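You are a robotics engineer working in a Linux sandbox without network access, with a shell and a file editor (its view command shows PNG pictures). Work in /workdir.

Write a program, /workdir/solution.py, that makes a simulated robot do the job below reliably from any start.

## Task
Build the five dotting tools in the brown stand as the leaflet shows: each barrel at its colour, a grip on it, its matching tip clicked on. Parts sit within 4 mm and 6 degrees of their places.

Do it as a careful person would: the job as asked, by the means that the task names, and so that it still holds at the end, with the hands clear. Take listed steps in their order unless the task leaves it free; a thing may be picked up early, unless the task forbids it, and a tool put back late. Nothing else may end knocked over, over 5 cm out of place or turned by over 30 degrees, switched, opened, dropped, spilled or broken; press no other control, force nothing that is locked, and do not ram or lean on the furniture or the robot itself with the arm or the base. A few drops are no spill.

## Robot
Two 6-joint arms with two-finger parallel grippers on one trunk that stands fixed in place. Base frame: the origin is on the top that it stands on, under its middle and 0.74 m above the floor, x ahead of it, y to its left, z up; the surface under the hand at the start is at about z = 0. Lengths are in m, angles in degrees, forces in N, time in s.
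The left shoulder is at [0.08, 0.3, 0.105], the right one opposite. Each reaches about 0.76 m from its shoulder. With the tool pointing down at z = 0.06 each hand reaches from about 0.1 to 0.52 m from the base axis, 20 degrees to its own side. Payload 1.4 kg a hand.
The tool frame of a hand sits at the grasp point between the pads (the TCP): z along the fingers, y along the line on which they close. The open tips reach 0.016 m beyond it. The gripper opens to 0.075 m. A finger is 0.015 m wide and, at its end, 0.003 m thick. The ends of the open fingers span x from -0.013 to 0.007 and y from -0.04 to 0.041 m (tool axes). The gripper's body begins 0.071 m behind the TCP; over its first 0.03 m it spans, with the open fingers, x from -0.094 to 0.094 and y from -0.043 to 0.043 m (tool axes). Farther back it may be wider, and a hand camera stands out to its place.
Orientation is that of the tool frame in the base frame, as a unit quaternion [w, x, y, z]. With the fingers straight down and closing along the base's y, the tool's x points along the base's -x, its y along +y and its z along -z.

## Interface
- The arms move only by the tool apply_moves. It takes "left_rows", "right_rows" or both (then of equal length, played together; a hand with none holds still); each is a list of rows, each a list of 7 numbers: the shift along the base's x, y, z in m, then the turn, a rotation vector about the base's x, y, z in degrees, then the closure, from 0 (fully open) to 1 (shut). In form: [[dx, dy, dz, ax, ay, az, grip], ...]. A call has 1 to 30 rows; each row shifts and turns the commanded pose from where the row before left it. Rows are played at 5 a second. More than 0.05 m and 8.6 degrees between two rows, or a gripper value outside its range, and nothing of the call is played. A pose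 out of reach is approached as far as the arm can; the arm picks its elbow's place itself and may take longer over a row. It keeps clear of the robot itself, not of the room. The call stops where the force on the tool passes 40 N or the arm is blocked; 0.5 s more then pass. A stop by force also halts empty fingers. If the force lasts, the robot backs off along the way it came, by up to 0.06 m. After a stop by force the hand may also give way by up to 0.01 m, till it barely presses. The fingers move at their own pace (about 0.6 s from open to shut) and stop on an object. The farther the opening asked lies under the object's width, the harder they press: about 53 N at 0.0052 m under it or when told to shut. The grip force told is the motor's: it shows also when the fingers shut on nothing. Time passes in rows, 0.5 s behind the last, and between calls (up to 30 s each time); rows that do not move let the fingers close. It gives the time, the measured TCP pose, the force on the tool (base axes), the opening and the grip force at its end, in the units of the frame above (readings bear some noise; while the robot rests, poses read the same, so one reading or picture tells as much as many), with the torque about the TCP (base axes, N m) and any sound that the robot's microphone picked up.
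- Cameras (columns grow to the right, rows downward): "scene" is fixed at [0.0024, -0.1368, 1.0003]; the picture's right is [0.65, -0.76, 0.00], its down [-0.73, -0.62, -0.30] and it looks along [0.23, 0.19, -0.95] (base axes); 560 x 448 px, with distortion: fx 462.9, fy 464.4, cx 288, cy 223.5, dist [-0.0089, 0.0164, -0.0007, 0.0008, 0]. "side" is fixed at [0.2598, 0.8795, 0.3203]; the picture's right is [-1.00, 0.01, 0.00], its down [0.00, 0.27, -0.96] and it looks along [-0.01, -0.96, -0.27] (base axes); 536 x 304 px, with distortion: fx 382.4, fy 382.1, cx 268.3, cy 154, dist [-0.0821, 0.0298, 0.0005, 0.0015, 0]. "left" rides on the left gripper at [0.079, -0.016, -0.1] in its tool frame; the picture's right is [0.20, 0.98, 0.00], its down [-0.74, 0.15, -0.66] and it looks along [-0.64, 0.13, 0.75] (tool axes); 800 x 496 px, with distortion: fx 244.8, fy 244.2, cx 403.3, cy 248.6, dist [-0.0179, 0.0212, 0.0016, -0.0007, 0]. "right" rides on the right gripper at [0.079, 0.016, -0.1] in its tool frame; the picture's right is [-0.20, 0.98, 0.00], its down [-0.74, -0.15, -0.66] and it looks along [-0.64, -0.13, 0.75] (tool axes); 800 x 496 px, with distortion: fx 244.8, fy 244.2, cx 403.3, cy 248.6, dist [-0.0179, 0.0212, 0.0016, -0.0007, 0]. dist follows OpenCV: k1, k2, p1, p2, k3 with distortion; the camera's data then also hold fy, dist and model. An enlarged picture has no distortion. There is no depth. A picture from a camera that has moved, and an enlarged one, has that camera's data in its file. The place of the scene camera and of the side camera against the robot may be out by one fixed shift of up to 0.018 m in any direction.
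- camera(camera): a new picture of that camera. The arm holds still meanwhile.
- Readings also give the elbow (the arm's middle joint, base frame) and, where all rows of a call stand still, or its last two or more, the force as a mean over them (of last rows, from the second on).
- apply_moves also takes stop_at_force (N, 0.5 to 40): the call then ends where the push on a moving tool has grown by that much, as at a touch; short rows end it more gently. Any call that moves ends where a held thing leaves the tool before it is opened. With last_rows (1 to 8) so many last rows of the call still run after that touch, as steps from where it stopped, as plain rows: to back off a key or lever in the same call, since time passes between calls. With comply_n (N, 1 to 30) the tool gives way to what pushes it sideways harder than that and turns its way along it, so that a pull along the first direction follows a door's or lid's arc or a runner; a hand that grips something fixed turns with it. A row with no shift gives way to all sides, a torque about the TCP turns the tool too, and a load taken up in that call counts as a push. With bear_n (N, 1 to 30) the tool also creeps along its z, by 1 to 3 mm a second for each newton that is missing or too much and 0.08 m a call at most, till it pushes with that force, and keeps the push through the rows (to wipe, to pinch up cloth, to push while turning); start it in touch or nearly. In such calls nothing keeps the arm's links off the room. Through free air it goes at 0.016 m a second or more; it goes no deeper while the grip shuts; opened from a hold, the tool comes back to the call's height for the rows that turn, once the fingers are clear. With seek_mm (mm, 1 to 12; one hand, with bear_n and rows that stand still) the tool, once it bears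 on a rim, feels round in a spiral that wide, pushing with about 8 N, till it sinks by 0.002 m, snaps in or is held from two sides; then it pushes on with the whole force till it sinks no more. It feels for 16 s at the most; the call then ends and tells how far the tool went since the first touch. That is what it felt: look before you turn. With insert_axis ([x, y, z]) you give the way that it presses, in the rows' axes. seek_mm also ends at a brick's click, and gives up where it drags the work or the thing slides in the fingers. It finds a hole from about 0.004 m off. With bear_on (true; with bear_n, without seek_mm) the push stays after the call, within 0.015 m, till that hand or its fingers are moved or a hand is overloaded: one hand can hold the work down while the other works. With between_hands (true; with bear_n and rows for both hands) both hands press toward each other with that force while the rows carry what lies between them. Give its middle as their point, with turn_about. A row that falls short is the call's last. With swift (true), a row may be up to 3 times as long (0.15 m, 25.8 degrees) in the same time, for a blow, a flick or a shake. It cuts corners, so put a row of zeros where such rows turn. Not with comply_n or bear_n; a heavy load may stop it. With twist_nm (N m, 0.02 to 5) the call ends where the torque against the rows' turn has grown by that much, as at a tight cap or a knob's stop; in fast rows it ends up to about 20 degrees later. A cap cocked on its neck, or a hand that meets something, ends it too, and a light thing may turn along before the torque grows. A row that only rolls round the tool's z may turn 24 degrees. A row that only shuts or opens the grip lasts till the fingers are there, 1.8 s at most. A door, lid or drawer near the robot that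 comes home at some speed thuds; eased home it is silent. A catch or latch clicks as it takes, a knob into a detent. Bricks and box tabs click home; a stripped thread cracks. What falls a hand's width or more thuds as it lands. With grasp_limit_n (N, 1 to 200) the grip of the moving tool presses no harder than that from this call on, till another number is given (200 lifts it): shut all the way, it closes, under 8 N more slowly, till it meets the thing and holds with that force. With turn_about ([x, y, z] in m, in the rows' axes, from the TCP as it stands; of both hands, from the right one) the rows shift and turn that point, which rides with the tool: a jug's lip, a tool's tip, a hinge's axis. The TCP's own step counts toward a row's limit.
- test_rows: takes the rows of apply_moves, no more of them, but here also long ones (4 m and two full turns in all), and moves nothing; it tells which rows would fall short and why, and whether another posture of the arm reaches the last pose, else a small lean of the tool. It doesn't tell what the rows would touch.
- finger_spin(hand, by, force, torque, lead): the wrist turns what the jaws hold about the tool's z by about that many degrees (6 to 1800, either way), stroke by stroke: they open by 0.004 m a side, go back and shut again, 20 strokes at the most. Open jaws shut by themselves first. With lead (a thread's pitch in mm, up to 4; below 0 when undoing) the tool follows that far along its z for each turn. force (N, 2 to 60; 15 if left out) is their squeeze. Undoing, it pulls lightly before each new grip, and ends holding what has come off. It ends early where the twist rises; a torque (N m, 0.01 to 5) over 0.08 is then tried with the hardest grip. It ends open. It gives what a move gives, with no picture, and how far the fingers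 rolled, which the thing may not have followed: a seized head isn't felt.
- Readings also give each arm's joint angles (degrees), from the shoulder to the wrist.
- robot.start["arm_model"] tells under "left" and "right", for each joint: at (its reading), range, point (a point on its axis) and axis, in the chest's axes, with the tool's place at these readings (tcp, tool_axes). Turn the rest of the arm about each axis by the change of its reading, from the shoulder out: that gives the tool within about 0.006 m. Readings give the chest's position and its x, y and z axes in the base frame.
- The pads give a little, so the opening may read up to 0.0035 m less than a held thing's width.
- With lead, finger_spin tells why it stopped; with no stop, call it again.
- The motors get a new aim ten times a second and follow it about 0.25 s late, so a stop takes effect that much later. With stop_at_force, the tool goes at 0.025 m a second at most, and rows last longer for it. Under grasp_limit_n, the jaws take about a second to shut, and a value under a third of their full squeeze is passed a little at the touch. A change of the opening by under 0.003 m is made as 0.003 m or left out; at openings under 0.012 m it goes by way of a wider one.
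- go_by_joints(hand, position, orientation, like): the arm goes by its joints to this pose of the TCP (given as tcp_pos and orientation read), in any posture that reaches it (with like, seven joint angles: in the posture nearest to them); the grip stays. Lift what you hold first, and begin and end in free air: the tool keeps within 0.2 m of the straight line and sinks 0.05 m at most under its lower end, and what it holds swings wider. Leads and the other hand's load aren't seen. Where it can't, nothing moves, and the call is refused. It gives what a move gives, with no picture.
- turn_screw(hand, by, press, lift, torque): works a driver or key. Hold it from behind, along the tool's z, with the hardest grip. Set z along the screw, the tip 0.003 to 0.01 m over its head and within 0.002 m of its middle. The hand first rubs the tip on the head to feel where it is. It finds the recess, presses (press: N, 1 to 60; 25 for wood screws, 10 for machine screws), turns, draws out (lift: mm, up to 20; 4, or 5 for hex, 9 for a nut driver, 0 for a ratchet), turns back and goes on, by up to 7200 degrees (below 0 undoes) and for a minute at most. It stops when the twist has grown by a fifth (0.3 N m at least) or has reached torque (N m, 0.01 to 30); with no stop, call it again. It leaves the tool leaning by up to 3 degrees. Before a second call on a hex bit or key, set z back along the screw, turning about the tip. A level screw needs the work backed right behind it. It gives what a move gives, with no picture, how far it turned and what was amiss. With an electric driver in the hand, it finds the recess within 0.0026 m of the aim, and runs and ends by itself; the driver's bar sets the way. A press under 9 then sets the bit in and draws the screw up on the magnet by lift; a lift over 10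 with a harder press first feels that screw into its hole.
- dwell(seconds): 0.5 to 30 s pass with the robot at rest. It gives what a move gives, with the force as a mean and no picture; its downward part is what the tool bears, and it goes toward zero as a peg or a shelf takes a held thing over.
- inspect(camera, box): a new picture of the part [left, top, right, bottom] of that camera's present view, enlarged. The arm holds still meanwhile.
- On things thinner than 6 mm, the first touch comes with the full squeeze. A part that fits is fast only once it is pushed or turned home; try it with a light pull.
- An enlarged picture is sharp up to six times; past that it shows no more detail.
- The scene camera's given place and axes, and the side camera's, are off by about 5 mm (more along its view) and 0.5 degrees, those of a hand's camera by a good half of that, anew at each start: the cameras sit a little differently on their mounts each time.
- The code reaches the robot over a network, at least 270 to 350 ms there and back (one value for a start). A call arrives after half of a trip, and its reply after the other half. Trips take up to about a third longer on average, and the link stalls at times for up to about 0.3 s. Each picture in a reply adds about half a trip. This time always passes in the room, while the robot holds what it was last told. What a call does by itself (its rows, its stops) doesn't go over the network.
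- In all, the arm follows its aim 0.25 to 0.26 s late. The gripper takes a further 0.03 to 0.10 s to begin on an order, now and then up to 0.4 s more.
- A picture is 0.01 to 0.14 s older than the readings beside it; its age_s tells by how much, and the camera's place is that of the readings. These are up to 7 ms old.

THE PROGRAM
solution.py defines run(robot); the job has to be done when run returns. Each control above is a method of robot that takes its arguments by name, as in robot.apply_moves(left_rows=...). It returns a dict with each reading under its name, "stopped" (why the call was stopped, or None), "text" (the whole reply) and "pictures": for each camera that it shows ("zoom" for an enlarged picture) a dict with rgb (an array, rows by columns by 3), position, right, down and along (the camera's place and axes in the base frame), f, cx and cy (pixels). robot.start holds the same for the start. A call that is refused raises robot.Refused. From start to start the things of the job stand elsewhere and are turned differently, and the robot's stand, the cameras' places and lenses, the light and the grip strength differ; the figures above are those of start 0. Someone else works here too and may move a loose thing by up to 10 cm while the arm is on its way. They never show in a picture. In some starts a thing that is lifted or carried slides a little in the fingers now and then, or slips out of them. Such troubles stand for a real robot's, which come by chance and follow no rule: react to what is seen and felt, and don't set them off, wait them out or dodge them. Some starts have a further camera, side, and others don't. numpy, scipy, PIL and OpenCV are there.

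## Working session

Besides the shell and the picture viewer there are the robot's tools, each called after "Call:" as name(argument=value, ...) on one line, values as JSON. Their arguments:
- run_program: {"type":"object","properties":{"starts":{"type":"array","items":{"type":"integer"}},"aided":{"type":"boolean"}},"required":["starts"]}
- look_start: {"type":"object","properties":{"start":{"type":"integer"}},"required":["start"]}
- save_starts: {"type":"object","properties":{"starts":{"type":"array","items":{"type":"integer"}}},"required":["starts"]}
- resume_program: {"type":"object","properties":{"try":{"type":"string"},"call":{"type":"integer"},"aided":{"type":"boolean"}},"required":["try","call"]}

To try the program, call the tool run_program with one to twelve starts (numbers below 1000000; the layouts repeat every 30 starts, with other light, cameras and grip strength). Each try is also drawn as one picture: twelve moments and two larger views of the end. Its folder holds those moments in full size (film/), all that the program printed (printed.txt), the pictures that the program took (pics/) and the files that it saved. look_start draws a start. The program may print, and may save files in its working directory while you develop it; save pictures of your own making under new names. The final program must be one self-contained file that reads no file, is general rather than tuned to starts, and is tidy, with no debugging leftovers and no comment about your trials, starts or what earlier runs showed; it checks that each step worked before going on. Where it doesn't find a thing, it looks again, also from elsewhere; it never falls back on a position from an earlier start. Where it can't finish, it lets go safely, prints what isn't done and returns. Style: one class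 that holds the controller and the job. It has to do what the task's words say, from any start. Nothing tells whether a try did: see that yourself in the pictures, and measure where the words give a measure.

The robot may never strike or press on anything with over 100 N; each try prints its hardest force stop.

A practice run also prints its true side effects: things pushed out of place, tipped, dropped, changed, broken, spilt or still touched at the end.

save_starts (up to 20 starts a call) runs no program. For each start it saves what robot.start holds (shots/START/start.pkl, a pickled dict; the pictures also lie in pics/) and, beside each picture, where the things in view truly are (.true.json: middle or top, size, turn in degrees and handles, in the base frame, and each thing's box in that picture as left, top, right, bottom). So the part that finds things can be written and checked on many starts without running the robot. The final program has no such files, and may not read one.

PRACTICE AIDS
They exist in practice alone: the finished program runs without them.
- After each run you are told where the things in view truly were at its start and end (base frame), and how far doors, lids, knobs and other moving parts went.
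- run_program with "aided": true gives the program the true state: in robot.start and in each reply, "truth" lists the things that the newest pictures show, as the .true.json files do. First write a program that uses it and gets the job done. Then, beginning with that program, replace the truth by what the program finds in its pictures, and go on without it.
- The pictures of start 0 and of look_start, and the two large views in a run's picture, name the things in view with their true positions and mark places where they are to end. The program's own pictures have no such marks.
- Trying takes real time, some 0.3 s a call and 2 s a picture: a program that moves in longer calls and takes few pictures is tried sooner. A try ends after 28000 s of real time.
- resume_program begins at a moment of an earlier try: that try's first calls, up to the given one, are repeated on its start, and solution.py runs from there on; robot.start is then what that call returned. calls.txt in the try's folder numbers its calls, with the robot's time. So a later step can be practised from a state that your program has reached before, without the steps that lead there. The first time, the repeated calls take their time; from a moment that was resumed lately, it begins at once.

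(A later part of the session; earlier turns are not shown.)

```bash
cd /workdir && ls && wc -l src/*.py && cat build.sh && cat src/00_head.py
```

```text
build.sh
dev
m.py
pics
res.sh
runs
shots
solution.py
src
start0
v
   468 src/00_head.py
   129 src/10_arm.py
   155 src/20_vision.py
   223 src/30_motion.py
   114 src/40_calibrate.py
   135 src/50_parts.py
   116 src/60_plan.py
   301 src/70_handle.py
   141 src/80_job.py
    77 src/90_debug.py
  1859 total
#!/bin/bash
# build.sh [tail files...]
cd /workdir; cat src/[0-8]*.py "$@" > solution.py; python3 -c "import ast;ast.parse(open('/workdir/solution.py').read())"; wc -l solution.py
"""Builds the five dotting tools in the brown stand: the barrels, then the grips, then the tips.

Each arm is first calibrated against the stand. Parts are located by fitting their outlines to the
hand cameras' pictures, and each one is lined up with its seat in the pictures of both hands before
it is pushed home. Poses are 4x4 matrices in the base frame; a part's origin is the middle of the end
that points down in the finished tool, and its z is its axis.
"""
from itertools import permutations
from types import SimpleNamespace as Record

import cv2
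import numpy as np
from scipy.linalg import block_diag
from scipy.ndimage import binary_fill_holes
from scipy.sparse.csgraph import dijkstra
from scipy.spatial.distance import cdist
from scipy.spatial.transform import Rotation

MM = 0.001
DEG = np.pi / 180
AHEAD, LEFT, UP = np.eye(3)
POINTING_DOWN = np.diag([-1.0, 1.0, -1.0])
OTHER = {"left": "right", "right": "left"}
SIDE = {"left": 1, "right": -1}

# Colours as log(red / green) and log(blue / green), less those of the wooden board.
COLOURS = {"red": (0.58, 0.14), "yellow": (0.05, -0.58), "green": (-0.58, -0.16),
           "blue": (-0.45, 0.53), "purple": (0.14, 0.66)}
GREY = np.array([-0.13, 0.24])
BACKGROUNDS = [(0.0, 0.0), (0.14, -0.1), GREY]

# Parts as (height, radius) along their axes; bores as (height, radius) of each open end.
PROFILES = {
    "barrel": MM * np.array([(0, 4.7), (0.8, 5.5), (74, 5.5), (74.01, 4.25), (111.3, 4.25), (112, 3.55)]),
    "grip": MM * np.array([(0, 6.9), (30, 6.9)]),
    "tip": MM * np.array([(0, 6.6), (0.4, 7), (12, 7), (25, 2.9)]),
}
BORES = {"barrel": [], "grip": [(0, 4.9 * MM), (30 * MM, 4.9 * MM)], "tip": [(0, 4.8 * MM)]}
PIN_LENGTH, PIN_RADIUS = 15 * MM, 2 * MM
# How a lying part slopes, and how high its middle then is: a barrel lies on the board or in the rack.
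LYING_SLOPES = {"barrel": 0, "grip": 0, "tip": 0.22}
LYING_HEIGHTS = {"barrel": (5.5 * MM, 15 * MM), "grip": (7 * MM,), "tip": (6.7 * MM,)}
# How far over its hole's floor a part ends, and how far it slides into or onto what takes it.
SEAT_HEIGHTS = {"barrel": 0, "grip": 74 * MM, "tip": 104.5 * MM}
ENTRY_DEPTHS = {"barrel": 30 * MM, "grip": 38 * MM, "tip": 7.5 * MM}
# How far a part may be off its seat's axis to be lowered, and how far it may end over its seat.
ENTRY_TOLERANCES = {"barrel": 1.1 * MM, "grip": 0.7 * MM, "tip": 0.6 * MM}
SEAT_TOLERANCE = 2.5 * MM
# Ways to hold a part, in degrees and mm, the best first: the fingers' pitch from the axis, how far their ends pass
# it and at what height; the part's width there, the least height of a finger on it, the heights for merely moving
# it, the height for pressing it home from above, and the most force for that in N.
HOLDS = {
    "barrel": Record(pitches=(68, 73, 63, 78, 58, 85, 40), depths=(7, 5, 3.5), heights=(87, 92), width=8.5, lowest=75,
                     any_heights=(87, 55, 25), press_height=98, force=8),
    "grip": Record(pitches=(30, 20, 40, 10, 50, 0, 60, 70, 80, 90), depths=(8, 5, 3.5), heights=(20, 23), width=14,
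                   lowest=8, any_heights=(15, 8, 22), press_height=14, force=8),
    "tip": Record(pitches=(72, 77, 67, 82, 62, 87, 52, 92, 40, 25), depths=(5, 4, 3), heights=(10.5, 12), width=14,
                  lowest=2.3, any_heights=(8, 11, 4), press_height=5, force=33),
}
ANY_PITCHES, ANY_DEPTHS = (90, -90, 103, -103, 75, -75, 118, -118, 60, -60, 30, 0), (5, 3.5, 2)
PRESS_PITCHES = DEG * np.array([11, 14, 8, 18])
TIP_START_FORCE = 4
WRIST_COMPLIANCE = 5.8 * DEG

# The stand's origin is the top of its middle hole; its y runs along the row.
STAND_TOP, BOARD_TOP = 49 * MM, 9 * MM
HOLE_SPACING = 46 * MM
HOLE_RADIUS, CHAMFER_RADIUS, CHAMFER_DEPTH = 5.78 * MM, 6.78 * MM, 1.26 * MM
DOT_OFFSET, DOT_RADIUS = MM * np.array([-28, 0, 0.2]), 7.92 * MM
STAND_FAR_EDGE = 32.1 * MM
STAND_BOX = MM * np.array([(-46, -120, -40), (34, 120, 0)])
BOARD_BOXES = MM * np.array([[(-116, -400, -60), (184, 400, -40)],
                             [(-46, 160, -40), (-36, 370, -25)], [(6, 160, -40), (16, 370, -25)]])
LEAFLET_FOOT, LEAFLET_LEAN = MM * np.array([185, 0, -49]), 15 * DEG
LEAFLET_BOX = MM * np.array([(0, -300, 0), (100, 300, 330)])
WITHIN_WALLS = MM * np.array([(-1000, -620, -1000), (390, 620, 600)])
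WORK_AREA = MM * np.array([(-260, -600, -70), (200, 600, 60)])

# The robot: the radius of its middle post by height, an arm's base, and spheres for the links from the wrist back,
# each as the joint before it, its shares of the link's length along and across it, and its radius in mm.
POST_HEIGHTS, POST_RADII = MM * np.array([(70, 110), (55, 42)])
BASE_BOXES = MM * np.array([[(-40, -112, 0), (41, 112, 56)], [(-38, -44, 0), (49, 44, 133)]])
LINK_SPHERES = np.array([(4, 0.45, 0.06, 38), (3, 1.1, -0.23, 42), (3, 0.19, 0.02, 45), (2, 0.98, 0, 50),
                         (2, 0.85, -0.04, 48), (2, 0.66, -0.07, 40), (2, 0.49, -0.1, 40), (2, 0.33, -0.08, 43),
                         (2, 0.1, -0.2, 75), (1, 1, 0, 46), (1, 0.8, 0, 45), (1, 0.6, -0.02, 45), (1, 0.4, -0.04, 45),
                         (1, 0.17, -0.01, 47), (1, -0.03, -0.01, 47)])
UPPER_ARM = slice(-6, None)

# A finger in the tool frame: its flat side at FINGER_FLAT, and by z its sloping side and thickness.
FINGER_FLAT, FINGER_END = 6.5 * MM, 15.6 * MM
FINGER_Z = MM * np.array([-71, -52, -40, -10, 15.6])
FINGER_SLOPE = MM * np.array([-95, -95, -56, -28, -5])
FINGER_THICKNESS = MM * np.array([30, 28, 21.5, 7.4, 3])
FULL_OPENING, FINGER_GAP = 75 * MM, 6 * MM
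HOVER, RISES = 55 * MM, MM * np.array([0, 12, 30, 55])
ARM_GAP, TRAVEL_GAP, TRAVEL_FLOOR = 10 * MM, 12 * MM, 45 * MM
JOINT_WEIGHTS = np.array([1, 1, 1, 0.6, 0.6, 0.4])
SIGHT_STEPS = MM * np.r_[1:20:2, 20:60:4, 60:200:7]

# What is expected of an arm's errors: its joints' offsets, scales and sag per N m, its base, its camera's mounting.
JOINT_ERRORS, BASE_ERRORS, MOUNT_ERRORS = slice(0, 18), slice(18, 21), slice(21, 27)
ERROR_MEANS = np.r_[np.zeros(12), DEG * np.array([0, 0.07, 0.05, 0.4, 1.2, 1.2]), np.zeros(9)]
ERROR_SIZES = np.r_[DEG * np.array([0.5, 0.5, 0.5, 3, 2, 3]), np.full(6, 0.007),
                    DEG * np.array([0.01, 0.03, 0.08, 0.2, 0.6, 0.6]), np.full(6, 2.5 * MM), np.full(3, 0.3 * DEG)]
CALIBRATION_HEADINGS = [(0, 10), (10, 55), (55, 60), (45, 35), (75, 10), (30, 0), (-15, 25)]
STAND_SPOTS = [(0.26, 0.06), (0.26, 0.16), (0.26, -0.06), (0.36, 0.06), (0.2, 0)]
# Spots to look at for parts, from the stand's first place; the first ones are where the parts are laid out.
SEARCH_SPOTS = MM * np.array([(0, 265), (-100, -130), (50, -200), (-100, -260), (50, -350), (-100, -390),
                              (-110, 30), (-110, 180), (110, 80), (110, -70), (130, 260), (0, 420), (-130, 340),
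                              (0, -490), (150, -450), (160, -270), (0, 0), (-200, -100), (-200, 100)])
LAID_OUT_SPOTS = 6
# The share of its outline that a picture has to bear out for a part to be taken as there.
LEAST_QUALITY = {"barrel": 0.6, "grip": 0.7, "tip": 0.55}
MOST_STEPS, MOST_SETBACKS, PASSES = 18, 5, 3
FIXED = 1e-12 * np.eye(6)


def among(thing, things):
    return any(thing is other for other in things)


def unit(v):
    return v / np.maximum(np.linalg.norm(v, axis=-1, keepdims=True), 1e-12)


def turn(vector):
    """The rotation matrices of rotation vectors."""
    vector = np.asarray(vector, float)
    return Rotation.from_rotvec(vector.reshape(-1, 3)).as_matrix().reshape(vector.shape + (3,))


def turn_vector(matrix):
    return Rotation.from_matrix(matrix).as_rotvec()


def pose(rotation, position):
    rotation, position = np.asarray(rotation), np.asarray(position)
    result = np.zeros(np.broadcast_shapes(rotation.shape[:-2], position.shape[:-1]) + (4, 4))
    result[..., :3, :3], result[..., :3, 3], result[..., 3, 3] = rotation, position, 1
    return result


def pose_along(axis, position):
    """A pose whose z is the axis; if that lies flat, its x points down."""
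    x = unit(np.cross(LEFT if abs(axis[2]) > 0.8 else np.cross(UP, axis), axis))
    return pose(np.column_stack([x, np.cross(axis, x), axis]), position)


def place(frame, points):
    """Points given in a frame, in the frame's parent."""
    return np.asarray(points) @ np.swapaxes(frame[..., :3, :3], -1, -2) + (
        frame[..., None, :3, 3] if frame.ndim > 2 else frame[:3, 3])


def within(frame, points):
    """Points given in a frame's parent, in the frame."""
    return (points - frame[:3, 3]) @ frame[:3, :3]


def shifted(frame, shift):
    return pose(frame[..., :3, :3], frame[..., :3, 3] + shift)


def twisted(frame, twist):
    """A frame shifted by twist[:3] and turned about its origin by twist[3:]."""
    return pose(turn(twist[..., 3:]) @ frame[..., :3, :3], frame[..., :3, 3] + twist[..., :3])


def twist_between(start, end):
    rotation = end[..., :3, :3] @ np.swapaxes(start[..., :3, :3], -1, -2)
    return np.concatenate([end[..., :3, 3] - start[..., :3, 3], turn_vector(rotation)], -1)


def carry(lever):
    """Restates a twist about one point as a twist about a point this much farther on."""
    result = np.eye(6)
    result[:3, 3:] = np.cross(np.eye(3), lever).T
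    return result


def spread(shift, angle, axes=np.eye(3)):
    """The covariance of a twist from its standard deviations along and about the axes."""
    both = np.kron(np.eye(2), axes)
    return both @ np.diag(np.r_[np.broadcast_to(shift, 3), np.broadcast_to(angle, 3)] ** 2) @ both.T


def heading(azimuth, pitch):
    """Tool axes for fingers that are raised by pitch from straight down toward the azimuth."""
    return turn(np.multiply.outer(azimuth, UP)) @ turn(np.multiply.outer(pitch, -LEFT)) @ POINTING_DOWN


def grid(*axes):
    return [a.ravel() for a in np.meshgrid(*axes, indexing="ij")]


def circle(count):
    angle = np.linspace(0, 2 * np.pi, count, endpoint=False)
    return np.column_stack([np.cos(angle), np.sin(angle), np.zeros(count)])


def outside_distance(excess):
    """The signed distance to a solid from the amounts by which a point passes each of its limits."""
    return np.linalg.norm(np.maximum(excess, 0), axis=-1) + np.minimum(excess.max(-1), 0)


def box_distance(points, box):
    return outside_distance(np.maximum(box[0] - points, points - box[1]))


def part_distance(points, part):
    local = within(part.pose, points)
    height, radius = local[..., 2], np.hypot(local[..., 0], local[..., 1])
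    profile = PROFILES[part.kind]
    length = profile[-1, 0] + (PIN_LENGTH if part.kind == "tip" else 0)
    surface = np.interp(height, *profile.T, right=PIN_RADIUS if part.kind == "tip" else None)
    return outside_distance(np.stack([radius - surface, np.maximum(-height, height - length)], -1))


def part_spheres(kind):
    """Spheres (x, y, z, radius) in a part's frame that stand for it."""
    profile = PROFILES[kind]
    heights = np.arange(4 * MM, profile[-1, 0] + (PIN_LENGTH if kind == "tip" else 0), 7 * MM)
    return np.column_stack([0 * heights, 0 * heights, heights, np.interp(heights, *profile.T)])


def part_points(part):
    """Points all over a part's surface."""
    return place(part.pose, np.vstack([r * circle(12) + h * UP for h, r in PROFILES[part.kind]]))


def middle(part):
    return place(part.pose, PROFILES[part.kind][-1, 0] / 2 * UP)


def new_part(kind, colour, axis, position):
    """A part; its seat is the colour of the tool that it has been built into."""
    return Record(kind=kind, colour=colour, pose=pose_along(axis, position), quality=0, seat=None, height=np.inf, clicked=False)


def same_place(part, other):
    return np.linalg.norm(middle(part) - middle(other)) < 12 * MM


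def same(part, other):
    """Whether two findings must be of one part: there is but one barrel and one tip of each colour."""
    return same_place(part, other) or part.kind != "grip" and (part.kind, part.colour) == (other.kind, other.colour)


def grasp_at(pitch, depth, height):
    """The tool's pose in a part's frame, with the fingers' ends so deep past the axis at that height."""
    rotation = heading(0 * pitch, pitch)
    return pose(rotation, np.multiply.outer(height, UP) - rotation[..., 2] * np.expand_dims(FINGER_END - depth, -1))


def grasps(kind, for_seating):
    """(cost, grasp), the best first. Those for seating a part leave its lower end free."""
    hold = HOLDS[kind]
    choices = (hold.pitches, hold.depths, hold.heights) if for_seating else (ANY_PITCHES, ANY_DEPTHS, hold.any_heights)
    pitch, depth, height = (values * size for values, size in zip(grid(*choices), (DEG, MM, MM)))
    costs = (abs(abs(pitch) - pitch[0]) / (25 * DEG) + abs(depth - depth[0]) / (5 * MM)
             + abs(height - height[0]) / (HOLDS[kind].heights[0] * MM))
    free = height - FINGER_FLAT * np.sin(pitch) - depth * np.cos(pitch) > hold.lowest * MM
    tools = grasp_at(pitch, depth, height)
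    return [(costs[k], tools[k]) for k in np.argsort(costs) if free[k] or not for_seating]


def way_down(tools):
    """The tool's poses on its way straight down to these, from the last to the first."""
    return np.array([shifted(tools, rise * UP) for rise in RISES])


def open_width(kind):
    return HOLDS[kind].width * MM + 2 * FINGER_GAP


SPINS = pose(turn(np.outer(np.arange(0, 360, 10) * DEG, UP)), np.zeros(3))


def hand_distance(points, opening):
    """The distance from points in the tool frame to the fingers and the gripper's body."""
    x, y, z = points[..., 0], np.abs(points[..., 1]) - opening / 2, points[..., 2]
    fingers = np.stack([np.maximum(x - FINGER_FLAT, 0.7 * (np.interp(z, FINGER_Z, FINGER_SLOPE) - x)),
                        np.maximum(-y, y - np.interp(z, FINGER_Z, FINGER_THICKNESS)),
                        np.maximum(z - FINGER_END, FINGER_Z[0] - z)], -1)
    body = MM * np.array([(-95, -45, -200), (8, 45, -68)])
    return np.minimum(outside_distance(fingers), box_distance(points, body))


def hand_spheres(opening, camera):
    """Spheres (x, y, z, radius) in the tool frame that stand for the hand."""
    spheres = []
    for z, count in ((14, 3), (10, 3), (4, 3), (-4, 3), (-14, 3), (-26, 3), (-40, 3), (-58, 4)):
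        radius = np.interp(z * MM, FINGER_Z, FINGER_THICKNESS) / 2
        slope = np.interp(z * MM, FINGER_Z, FINGER_SLOPE)
        for x in np.linspace(FINGER_FLAT - radius, slope + radius, count):
            spheres += [(x, side * (opening / 2 + radius), z * MM, radius) for side in (-1, 1)]
    spheres += [(-90 * MM, side * (opening / 2 + y * MM), -57 * MM, 6 * MM) for side in (-1, 1) for y in (6, 22)]
    spheres += [(x * MM, y * MM, -78 * MM, 18 * MM) for x in (-9, -44, -79) for y in (-29, 0, 29)]
    spheres += [(-44 * MM, 0, z * MM, 32 * MM) for z in (-115, -150)] + [(-44 * MM, 0, -185 * MM, 42 * MM)]
    spheres += [(x * MM, camera[1], -118 * MM, 9 * MM) for x in (10, 32, 54)]
    return np.array(spheres + [(*(camera + MM * np.array([5, 0, -6])), 18 * MM)])


def part_outline(part, eye):
    """The edges that a part shows to an eye, as (points, tangents, outward directions, look inside)."""
    eye = within(part.pose, eye)
    profile = PROFILES[part.kind]
    closed = np.vstack([(0, 0), profile, (profile[-1, 0], 0)])
    normals = unit(np.diff(closed, axis=0) * (1, -1))
    ring = circle(40)
    facing = [(ring @ eye - r) * n_r + (eye[2] - h) * n_h for (h, r), (n_r, n_h) in zip(closed, normals)]
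    pieces = []
    for k, (h, r) in enumerate(profile):
        rim = ring[(facing[k] > 0) != (facing[k + 1] > 0)]
        n_r, n_h = normals[k] + normals[k + 1]
        if normals[k + 1, 1] >= normals[k, 1] and (k == 0 or h - profile[k - 1, 0] > 0.1 * MM):
            pieces.append((r * rim + h * UP, np.cross(UP, rim), n_r * rim + n_h * UP))
    for (h0, r0), (h1, r1), (n_r, n_h) in zip(profile, profile[1:], normals[1:]):
        cosine = (r0 * n_r - (eye[2] - h0) * n_h) / max(n_r * np.hypot(*eye[:2]), 1e-9)
        if h1 - h0 > 2 * MM and abs(cosine) < 1:
            along = np.linspace(0.03, 0.97, int(min((h1 - h0) / MM, 40)))[:, None]
            for angle in np.arctan2(eye[1], eye[0]) + np.arccos(cosine) * np.array([-1, 1]):
                radial = np.array([np.cos(angle), np.sin(angle), 0])
                low, line = r0 * radial + h0 * UP, (r1 - r0) * radial + (h1 - h0) * UP
                pieces.append((low + along * line, 0 * along + line, 0 * along + radial))
    edges = [(*map(np.vstack, zip(*pieces)), part.colour)]
    for h, r in BORES[part.kind]:
        if unit(eye - h * UP)[2] * (1 if h else -1) > 0.3:
            edges.append((r * ring + h * UP, np.cross(UP, ring), ring, "dark"))
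            if part.kind == "grip" and part.pose[2, 2] * (1 if h else -1) > 0.7:
                near = ring[ring @ eye > profile[0, 1]]
                edges.append((profile[0, 1] * near + h * UP, np.cross(UP, near), near, "white"))
    return edges


def stand_outline(stand, eye):
    """The colour dots, the dark parts of the holes and the stand's far edge."""
    eye = within(stand.pose, eye)
    ring = circle(28)
    edges = []
    for colour, hole in stand.holes.items():
        edges.append((hole + DOT_OFFSET + DOT_RADIUS * ring, np.cross(UP, ring), ring, colour))
        drift = (eye - hole) * (1, 1, 0) * CHAMFER_DEPTH / eye[2]
        low = ring[np.linalg.norm(HOLE_RADIUS * ring + drift, axis=1) < CHAMFER_RADIUS - 0.1 * MM]
        high = ring[np.linalg.norm(CHAMFER_RADIUS * ring - drift, axis=1) < HOLE_RADIUS - 0.1 * MM]
        both = np.vstack([low, high])
        points = hole + np.vstack([HOLE_RADIUS * low - CHAMFER_DEPTH * UP, CHAMFER_RADIUS * high])
        edges.append((points, np.cross(UP, both), both, "dark"))
    if eye[2] < STAND_FAR_EDGE - eye[0]:
        along = np.linspace(-0.11, 0.11, 50)[:, None]
        edges.append((STAND_FAR_EDGE * AHEAD + along * LEFT, 0 * along + LEFT, 0 * along + AHEAD, "dark"))
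    return edges


def finger_outline(fingers, eye):
    """The ends of the open fingers, as the hand's own camera sees them."""
    along = np.linspace(0, 1, 12)[:, None]
    edges = []
    for side in (-1, 1):
        pieces = []
        for start, end, outward in (((5.5, 0.5, 15.2), (5.5, 2.3, 15.2), (1, 0, 1)),
                                    ((3.5, 0, 15.2), (-3.7, 0, 15.2), (0, -1, 0)),
                                    ((-6.4, 0, 13.7), (-18.5, 0, 0), (0, -1, 0)),
                                    ((6.3, 2.9, 12), (6.3, 5, 0), (0, 1, 0))):
            start, end, outward = MM * np.array([start, end, outward]) * (1, side, 1)
            start, end = start + side * fingers.opening / 2 * LEFT, end + side * fingers.opening / 2 * LEFT
            pieces.append((start + along * (end - start), 0 * along + end - start, 0 * along + outward))
        edges.append((*map(np.vstack, zip(*pieces)), "dark"))
    return edges


OUTLINES = {"stand": stand_outline, "fingers": finger_outline, **dict.fromkeys(PROFILES, part_outline)}


def chroma(rgb):
    light = np.log(rgb + 8)
    return light[..., [0, 2]] - light[..., [1]]


def project(view, points):
    local = within(view.pose, points)
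    return local[..., :2] / np.maximum(local[..., 2:], MM) * view.focal + view.centre


def silhouette(view, part):
    return cv2.convexHull(np.float32(project(view, part_points(part))))


def sight(view, pixels):
    """The directions in which a view's pixels look."""
    flat = (np.asarray(pixels, float) - view.centre) / view.focal
    return np.concatenate([flat, np.ones_like(flat[..., :1])], -1) @ view.pose[:3, :3].T


def on_level(view, pixels, height):
    rays = sight(view, pixels)
    return view.pose[:3, 3] + rays * (height - view.pose[2, 3]) / np.minimum(rays[..., 2:], -1e-3)


def sample(image, pixels):
    return cv2.remap(image, pixels.astype(np.float32), None, cv2.INTER_LINEAR, borderMode=cv2.BORDER_REPLICATE)


def membership(view, colour):
    """How surely each pixel has the colour, from 0 to 1."""
    if colour not in view.members:
        def distance(point):
            return cv2.magnitude(*cv2.split(view.chroma - np.float32(point)))
        rivals = BACKGROUNDS + [point for name, point in COLOURS.items() if name != colour]
        lead = np.minimum.reduce([distance(point) for point in rivals]) - distance(COLOURS[colour])
        view.members[colour] = np.clip(0.5 + lead / 0.3, 0, 1)
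    return view.members[colour]


def widen_membership(view, colour):
    """Counts faintly tinged pixels beside a colour's patches in: at a slant, a part mostly mirrors the wood."""
    member, full = membership(view, colour), np.float32(COLOURS[colour])
    share = view.chroma @ full / (full @ full)
    tinge = np.clip(share / 0.15 - 1, 0, 1) * (cv2.magnitude(*cv2.split(view.chroma - share[..., None] * full)) < 0.15)
    beside = cv2.distanceTransform(np.uint8(member < 0.9), cv2.DIST_L2, 3) < 0.022 * view.focal
    view.members[colour] = np.maximum(member, tinge * beside)


def patches(view, colour):
    """The pixels of each patch of a colour. White is what is greyer than its surroundings and not dark."""
    if colour in COLOURS:
        return blobs(membership(view, colour) > 0.5, 40)
    greyness = np.uint8(np.clip(view.chroma @ np.float32(unit(GREY)) * 300 + 100, 0, 255))
    lead = (np.float32(greyness) - cv2.medianBlur(greyness, 2 * int(np.clip(view.focal / 8, 50, 125)) + 1)) / 300
    coloured = np.maximum.reduce([membership(view, name) for name in COLOURS]) > 0.5
    green = view.rgb[..., 1]
    possible = (cv2.dilate(np.uint8(coloured), np.ones((7, 7))) == 0) & (green > 0.45 * np.median(green))
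    return [pixels for least in (0.07, 0.13) for pixels in blobs(possible & (lead > least), 120)]


def edge_strength(view, look, pixels, normals, gap):
    """From 0 to 1, how well the picture shows an edge here with the given look on its inner side."""
    def at(image, outward):
        return sample(image, pixels + outward * gap * normals)

    step = at(view.light, 1) - at(view.light, -1)
    if look == "dark":
        return np.clip(step.mean(-1) / 0.25, 0, 1)
    contrast = np.clip((np.linalg.norm(step, axis=-1) + 2 * step.std(-1) - 0.04) / 0.16, 0, 1)
    if look not in COLOURS:
        return contrast
    member = membership(view, look)
    outer, inner = (np.linalg.norm(at(view.chroma, side) - COLOURS[look], axis=-1) for side in (1, -1))
    plain = np.clip((np.minimum(outer, 0.7) - inner) / 0.2, 0, 1) * np.minimum(3 * at(member, -2.5), 1)
    # A glossy part mirrors its surroundings at its outline, so its colour may begin only farther in.
    glossy = contrast * np.maximum(at(member, -2.5), at(member, -5)) * (1 - at(member, 1))
    return np.maximum(plain, 0.85 * glossy)


def blobs(mask, least):
    """The pixels (column, row) of each patch of a mask that has at least so many."""
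    count, labels, stats, _ = cv2.connectedComponentsWithStats(mask.astype(np.uint8))
    return [np.argwhere(labels == k)[:, ::-1] for k in range(1, count) if stats[k, cv2.CC_STAT_AREA] >= least]


def enclosed(pixels):
    """The pixels of the holes in a patch."""
    corner = pixels.min(0)
    mask = np.zeros(np.ptp(pixels, axis=0) + 1, bool)
    mask[tuple((pixels - corner).T)] = True
    return np.argwhere(binary_fill_holes(mask) & ~mask) + corner
```

```bash
cd /workdir && cat src/10_arm.py src/20_vision.py
```

```text
class DottingToolBuilder:
    """The robot's controller and the job."""

    def __init__(self, robot):
        self.robot = robot
        self.readings = dict(robot.start)
        self.arms = {hand: self.describe_arm(hand) for hand in SIDE}
        self.covariance = block_diag(*(self.error_spread(hand) for hand in SIDE),
                                     spread(MM * np.array([15, 15, 1]), DEG * np.array([0.05, 0.05, 3])))
        self.stand = self.board = self.last_seen = None
        self.parts, self.poor_sights = [], []
        self.part_missing = self.seat_missing = False
        self.caution = 0
        self.random = np.random.default_rng(0)

    # ----- The arms' geometry -----

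    def describe_arm(self, hand):
        model, picture = self.readings["arm_model"][hand], self.readings["pictures"][hand]
        moving = [k for k, (low, high) in enumerate(model["range"]) if high > low]
        chest = np.array(self.readings["chest position"])
        points, axes = np.array(model["point"])[moving] + chest, unit(np.array(model["axis"])[moving])
        tool = pose(Rotation.from_matrix(np.transpose(model["tool_axes"])).as_matrix(), model["tcp"] + chest)
        wrist = points[5] + axes[5] * ((points[4] - points[5]) @ axes[5])
        in_plane = [np.hypot(*(p - points[0])[:2]) + 1j * p[2] for p in (*points[1:4], wrist)]
        height, width = picture["rgb"].shape[:2]
        board = cv2.blur(picture["rgb"][:height // 3, width // 3:3 * width // 4].astype(np.float32), (3, 3))
        mount = np.linalg.inv(self.read_pose(hand)) @ self.read_camera(picture)
        return Record(points=points, axes=axes, tool=tool, wrist=within(tool, wrist),
                      at=np.array(model["at"])[moving] * DEG, limits=np.array(model["range"])[moving] * DEG,
                      shoulder=in_plane[0], links=np.diff(in_plane), read_mount=mount, mount=mount,
                      focal=picture["f"], centre=np.array([picture["cx"], picture["cy"]]),
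                      size=np.array([width, height]), wood=np.median(chroma(board), axis=(0, 1)),
                      slots=np.arange(len(ERROR_MEANS)) + len(ERROR_MEANS) * list(SIDE).index(hand),
                      errors=ERROR_MEANS.copy(), closure=0.0, held=None, in_hand=None, skew=np.eye(4))

    def error_spread(self, hand):
        """The covariance of an arm's errors. Its readings are zeroed on the tool's place at the start."""
        arm = self.arms[hand]
        mix = np.diag(ERROR_SIZES)
        mix[BASE_ERRORS, :6] = -np.cross(arm.axes, arm.tool[:3, 3] - arm.points).T * ERROR_SIZES[:6]
        return mix @ mix.T

    @staticmethod
    def read_camera(picture):
        axes = np.column_stack([picture["right"], picture["down"], picture["along"]])
        return pose(Rotation.from_matrix(axes).as_matrix(), picture["position"])

    def read_pose(self, hand):
        w, x, y, z = self.readings[hand + "_orientation"]
        return pose(Rotation.from_quat([x, y, z, w]).as_matrix(), self.readings[hand + "_tcp_pos"])

    def joints(self, hand):
        """The joint readings, taken from the tool's pose, which is told more finely."""
        return self.inverse(hand, self.read_pose(hand))[0][0]

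    def opening(self, hand):
        return self.readings[hand + "_opening"]

    def forward(self, hand, joints):
        """The tool's pose as it would be read, and a point on and the direction of each joint's axis."""
        arm = self.arms[hand]
        joints = np.atleast_2d(joints)
        frame = np.tile(np.eye(4), (len(joints), 1, 1))
        points, axes = [], []
        for point, axis, change in zip(arm.points, arm.axes, (joints - arm.at).T):
            points.append(frame[:, :3, :3] @ point + frame[:, :3, 3])
            axes.append(frame[:, :3, :3] @ axis)
            rotation = turn(np.outer(change, axis))
            frame = frame @ pose(rotation, point - rotation @ point)
        return frame @ arm.tool, np.stack(points, 1), np.stack(axes, 1)

    def inverse(self, hand, poses):
        """The joint angles at which these poses are read, and how far they are inside their limits."""
        arm = self.arms[hand]
        poses = np.concatenate([arm.tool[None], np.reshape(poses, (-1, 4, 4))])
        wrist = poses[:, :3, :3] @ arm.wrist + poses[:, :3, 3] - arm.points[0] * (1, 1, 0)
        swing = np.arctan2(wrist[:, 1], wrist[:, 0])
        rest = turn(np.outer(-swing, UP)) @ poses[:, :3, :3] @ POINTING_DOWN
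        pitch = np.arctan2(rest[:, 0, 2], rest[:, 2, 2])
        yaw, roll = -np.arcsin(np.clip(rest[:, 1, 2], -1, 1)), np.arctan2(rest[:, 1, 0], rest[:, 1, 1])
        upper, fore, last = arm.links
        span = (np.hypot(wrist[:, 0], wrist[:, 1]) + 1j * wrist[:, 2] - arm.shoulder
                - last * np.exp(-1j * (pitch - pitch[0])))
        cosine = (abs(span) ** 2 - abs(upper) ** 2 - abs(fore) ** 2) / (2 * abs(upper) * abs(fore))
        elbow = np.arccos(np.clip(cosine, -1, 1))
        elbow -= elbow[0]
        shoulder = np.angle((upper + fore * np.exp(-1j * elbow)) / span)
        angles = np.column_stack([swing, shoulder, elbow, pitch - shoulder - elbow, yaw, roll])
        senses = np.sign(arm.axes[range(6), [2, 1, 1, 1, 0, 2]])
        joints = (arm.at + senses * (angles - angles[0]))[1:]
        margin = np.minimum(joints - arm.limits[:, 0], arm.limits[:, 1] - joints).min(1)
        return joints, np.where(abs(cosine[1:]) < 0.97, margin, -1)

    def error_factors(self, hand, joints):
        """By how much each joint is off for a unit of its offset, of its scale's error and of its sag."""
        tools, points, axes = self.forward(hand, joints)
        hand_middle = place(tools, [(-0.044, 0, -0.1)])[:, 0]
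        torque = np.zeros(points.shape[:2])
        for mass, where, carried_by in ((1.1, points[:, 2], 2), (0.9, points[:, 3], 3),
                                        (0.6, points[:, 4], 4), (0.7, hand_middle, 6)):
            moment = np.cross(where[:, None] - points, -9.8 * mass * UP)
            torque[:, :carried_by] += (moment * axes).sum(-1)[:, :carried_by]
        return np.stack([np.ones_like(torque), np.atleast_2d(joints) - self.arms[hand].at, torque], 1)

    def joint_errors(self, hand, joints):
        return (self.error_factors(hand, joints) * self.arms[hand].errors[JOINT_ERRORS].reshape(3, 6)).sum(1)

    def true_forward(self, hand, joints):
        """As forward, but where the arm truly is, as well as the calibration knows."""
        tools, points, axes = self.forward(hand, joints + self.joint_errors(hand, joints))
        shift = self.arms[hand].errors[BASE_ERRORS]
        return shifted(tools, shift), points + shift, axes

    def tool_pose(self, hand):
        return self.true_forward(hand, self.joints(hand))[0][0]

    def reach(self, hand, poses, most_turn=15 * DEG):
        """The joint readings at which the tool truly has these poses, and their margins.

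        The calibration does not hold near singular postures, where the base's error amounts to large turns of joints.
        """
        arm = self.arms[hand]
        true, margin = self.inverse(hand, shifted(poses, -arm.errors[BASE_ERRORS]))
        joints = true - self.joint_errors(hand, true - self.joint_errors(hand, true))
        regular = 2 * (most_turn - np.abs(self.inverse(hand, poses)[0] - true))
        margins = np.min([joints - arm.limits[:, 0], arm.limits[:, 1] - joints, regular], axis=(0, 2))
        return joints, np.where(margin == -1, -1, margins)

    # ----- Pictures -----

    def camera_model(self, hand, joints):
        """Where a camera is expected, how each unknown of the calibration twists it, and what is left to chance."""
        arm = self.arms[hand]
        tool, points, axes = (value[0] for value in self.true_forward(hand, joints))
        camera = tool @ arm.mount
        motion = np.hstack([np.cross(axes, camera[:3, 3] - points), axes]).T
        terms = np.zeros((6, len(self.covariance)))
        terms[:, arm.slots] = np.hstack([*(motion * factors for factors in self.error_factors(hand, joints)[0]),
                                         np.eye(6, 3), np.kron(np.eye(2), tool[:3, :3])])
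        if self.stand:
            terms[:, -6:] = -carry(camera[:3, 3] - self.stand.pose[:3, 3])
        return camera, terms, spread(0.3 * MM, 0.1 * DEG) + (0.12 * DEG) ** 2 * motion @ motion.T

    def make_view(self, hand, picture):
        arm = self.arms[hand]
        read = self.read_camera(picture)
        joints = self.inverse(hand, read @ np.linalg.inv(arm.read_mount))[0][0]
        camera, terms, noise = self.camera_model(hand, joints)
        rgb = cv2.GaussianBlur(picture["rgb"].astype(np.float32), (0, 0), 0.8)
        return Record(hand=hand, read=read, joints=joints, pose=camera, spread=terms @ self.covariance @ terms.T + noise,
                      focal=picture["f"], centre=np.array([picture["cx"], picture["cy"]]), size=np.array(rgb.shape[1::-1]),
                      hands=[(self.tool_pose(name), self.opening(name)) for name in self.arms],
                      rgb=rgb, light=np.log(rgb + 8), chroma=chroma(rgb) - np.float32(arm.wood), members={})

    def photograph(self, hand, points, border):
        """An enlarged picture of the points and so much around them."""
        arm = self.arms[hand]
        wide = Record(pose=self.tool_pose(hand) @ arm.mount, focal=arm.focal, centre=arm.centre)
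        points = np.reshape(points, (-1, 3))
        pixels = project(wide, points)
        border = border * arm.focal / np.linalg.norm(points - wide.pose[:3, 3], axis=1, keepdims=True)
        low, high = (np.clip(end, 0, arm.size) for end in ((pixels - border).min(0), (pixels + border).max(0)))
        half = np.clip(((high - low) / arm.size).max(), 1 / 6, 1) * arm.size / 2
        centre = np.clip((low + high) / 2, half, arm.size - half)
        reply = self.robot.inspect(camera=hand, box=np.r_[centre - half, centre + half].round().astype(int).tolist())
        return self.make_view(hand, reply["pictures"]["zoom"])

    def seen_tool(self, view):
        """The pose of the tool that goes with a view of its own camera."""
        return view.pose @ np.linalg.inv(self.arms[view.hand].mount)

    def sight_clearance(self, eye, points, hands, skip=()):
        """By how much the lines from an eye to the points miss the parts, the stand and the hands."""
        offset = eye[..., None, :] - points
        length = np.linalg.norm(offset, axis=-1, keepdims=True)
        steps = np.minimum(SIGHT_STEPS, 0.9 * length)
        samples = points[..., None, :] + (offset / length)[..., None, :] * steps[..., None]
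        distances = [hand_distance(within(tool, samples), opening) for tool, opening in hands]
        distances += [part_distance(samples, part) for part in self.parts if not among(part, skip)]
        if self.stand and not among(self.stand, skip):
            distances.append(box_distance(within(self.stand.pose, samples), STAND_BOX) + MM)
        return np.min(distances + [np.ones(samples.shape[:-1])], axis=(0, -1))

    def edges(self, view, body):
        """The body's edges in the picture, without those that something hides."""
        eye = view.pose[:3, 3]
        found = []
        for points, tangents, outward, look in OUTLINES[body.kind](body, eye):
            points, axes = place(body.pose, points), body.pose[:3, :3]
            across = np.cross(tangents @ axes.T, points - eye)
            across *= np.sign((across * (outward @ axes.T)).sum(1, keepdims=True))
            normals, pixels = unit(across @ view.pose[:3, :2]), project(view, points)
            shown = ((pixels > 3) & (pixels < view.size - 4)).all(1)
            if body.kind != "fingers" and shown.any():
                shown[shown] = self.sight_clearance(eye, points[shown], view.hands, [body]) > 0.6 * MM
            if shown.sum() >= 4:
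                scale = view.focal / np.median(within(view.pose, points)[:, 2])
                found.append(Record(points=points[shown], pixels=pixels[shown], normals=normals[shown],
                                    look=look, scale=scale))
        return found

    @staticmethod
    def best_shift(view, edges, reach):
        """The shift within reach that lays the edges best on the picture, and their strengths there."""
        gap = max(1.5, 0.5 * MM * edges[0].scale, reach * edges[0].scale / 18)
        steps = np.arange(0, reach * edges[0].scale + gap / 2, gap)
        shifts = np.column_stack(grid(*[np.r_[-steps[:0:-1], steps]] * 2))
        strengths = np.hstack([edge_strength(view, e.look, e.pixels + shifts[:, None], e.normals, 1.2 * gap)
                               for e in edges])
        best = np.argmax(strengths.mean(1) - 0.03 * np.linalg.norm(shifts, axis=1) / (reach * edges[0].scale))
        return shifts[best], strengths[best]

    @staticmethod
    def find_edge(view, edge, reach):
        """How many pixels outward from each point of the edge the picture shows it, and how clearly."""
        gap = max(1.5, reach / 6)
        offsets = np.linspace(-reach, reach, 33)
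        pixels = edge.pixels[:, None] + offsets[:, None] * edge.normals[:, None]
        normals = edge.normals[:, None]
        strength = edge_strength(view, edge.look, pixels, normals, max(1.4 * gap, 0.45 * MM * edge.scale))
        slope = np.linalg.norm(sample(view.rgb, pixels + gap / 2 * normals)
                               - sample(view.rgb, pixels - gap / 2 * normals), axis=-1)
        score = strength * np.sqrt(slope) * np.exp(-0.5 * (offsets / reach) ** 2)
        peak = score.argmax(1)
        rows = np.arange(len(peak))
        weights = np.maximum(slope - 0.6 * slope[rows, peak, None], 0) + 1e-9
        weights *= np.abs(offsets - offsets[peak, None]) <= gap
        return weights @ offsets / weights.sum(1), strength[rows, peak]

    def fit(self, views, bodies, spreads, reach):
        """Moves the views and the bodies, within their spreads, till the outlines lie on the pictures.

        Returns the share of each body's outline (columns) that each picture (rows) bears out.
        """
        things = [*views, *bodies]
        priors = [thing.pose for thing in things]
        stiffness = block_diag(*(np.linalg.inv(s) for s in [view.spread for view in views] + spreads))
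        support = np.zeros((len(views), len(bodies)))
        for search in (None, None, 1.6 * MM, 1.6 * MM, 0.8 * MM, 0.8 * MM, 0.4 * MM, 0.3 * MM):
            rows, misses, trusts, sizes = [], [], [], []
            for v, view in enumerate(views):
                for b, body in enumerate(bodies):
                    edges = self.edges(view, body)
                    borne_out = []
                    for k, edge in enumerate(edges):
                        if search:
                            pixels = max(2.5, search * edge.scale)
                            miss, trust = self.find_edge(view, edge, pixels)
                        else:
                            if body.kind == "stand" and edge.look == "dark":
                                continue
                            if body.kind not in PROFILES or k == 0:
                                shift, strength = self.best_shift(view, edges if body.kind in PROFILES else [edge], reach)
                            pixels = 3 * MM * edge.scale
                            miss, trust = edge.normals @ shift, np.full(len(edge.pixels), strength.mean() ** 4)
                        local = within(view.pose, edge.points)
                        gradient = np.column_stack([edge.normals, -(edge.normals * local[:, :2]).sum(1) / local[:, 2]])
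                        gradient = (gradient * view.focal / local[:, 2:]) @ view.pose[:3, :3].T
                        row = np.zeros((len(miss), len(things), 6))
                        for index, sense in ((v, -1), (len(views) + b, 1)):
                            lever = edge.points - things[index].pose[:3, 3]
                            row[:, index] = sense * np.hstack([gradient, np.cross(lever, gradient)])
                        rows.append(row.reshape(len(miss), -1))
                        misses.append(miss)
                        trusts.append(trust)
                        sizes.append(np.full(len(miss), pixels / 3))
                        borne_out.append(trust * (np.abs(miss) < max(1.2, 0.22 * MM * edge.scale)))
                    support[v, b] = np.concatenate(borne_out).mean() if borne_out else 0
            if not rows:
                break
            rows, misses, trusts, sizes = map(np.concatenate, (rows, misses, trusts, sizes))
            strayed = np.concatenate([twist_between(prior, thing.pose) for prior, thing in zip(priors, things)])
            step = np.zeros_like(strayed)
            for slack in (3, 2, 1, 1):
                weights = trusts / (1 + ((misses - rows @ step) / (slack * sizes)) ** 2) / (2 * sizes) ** 2
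                covariance = np.linalg.inv((rows.T * weights) @ rows + stiffness)
                step = covariance @ ((rows.T * weights) @ misses - stiffness @ strayed)
            for k, thing in enumerate(things):
                own = slice(6 * k, 6 * k + 6)
                thing.pose, thing.doubt = twisted(thing.pose, step[own]), covariance[own, own]
            reach = max(reach / 2, 2 * MM)
        return support
```

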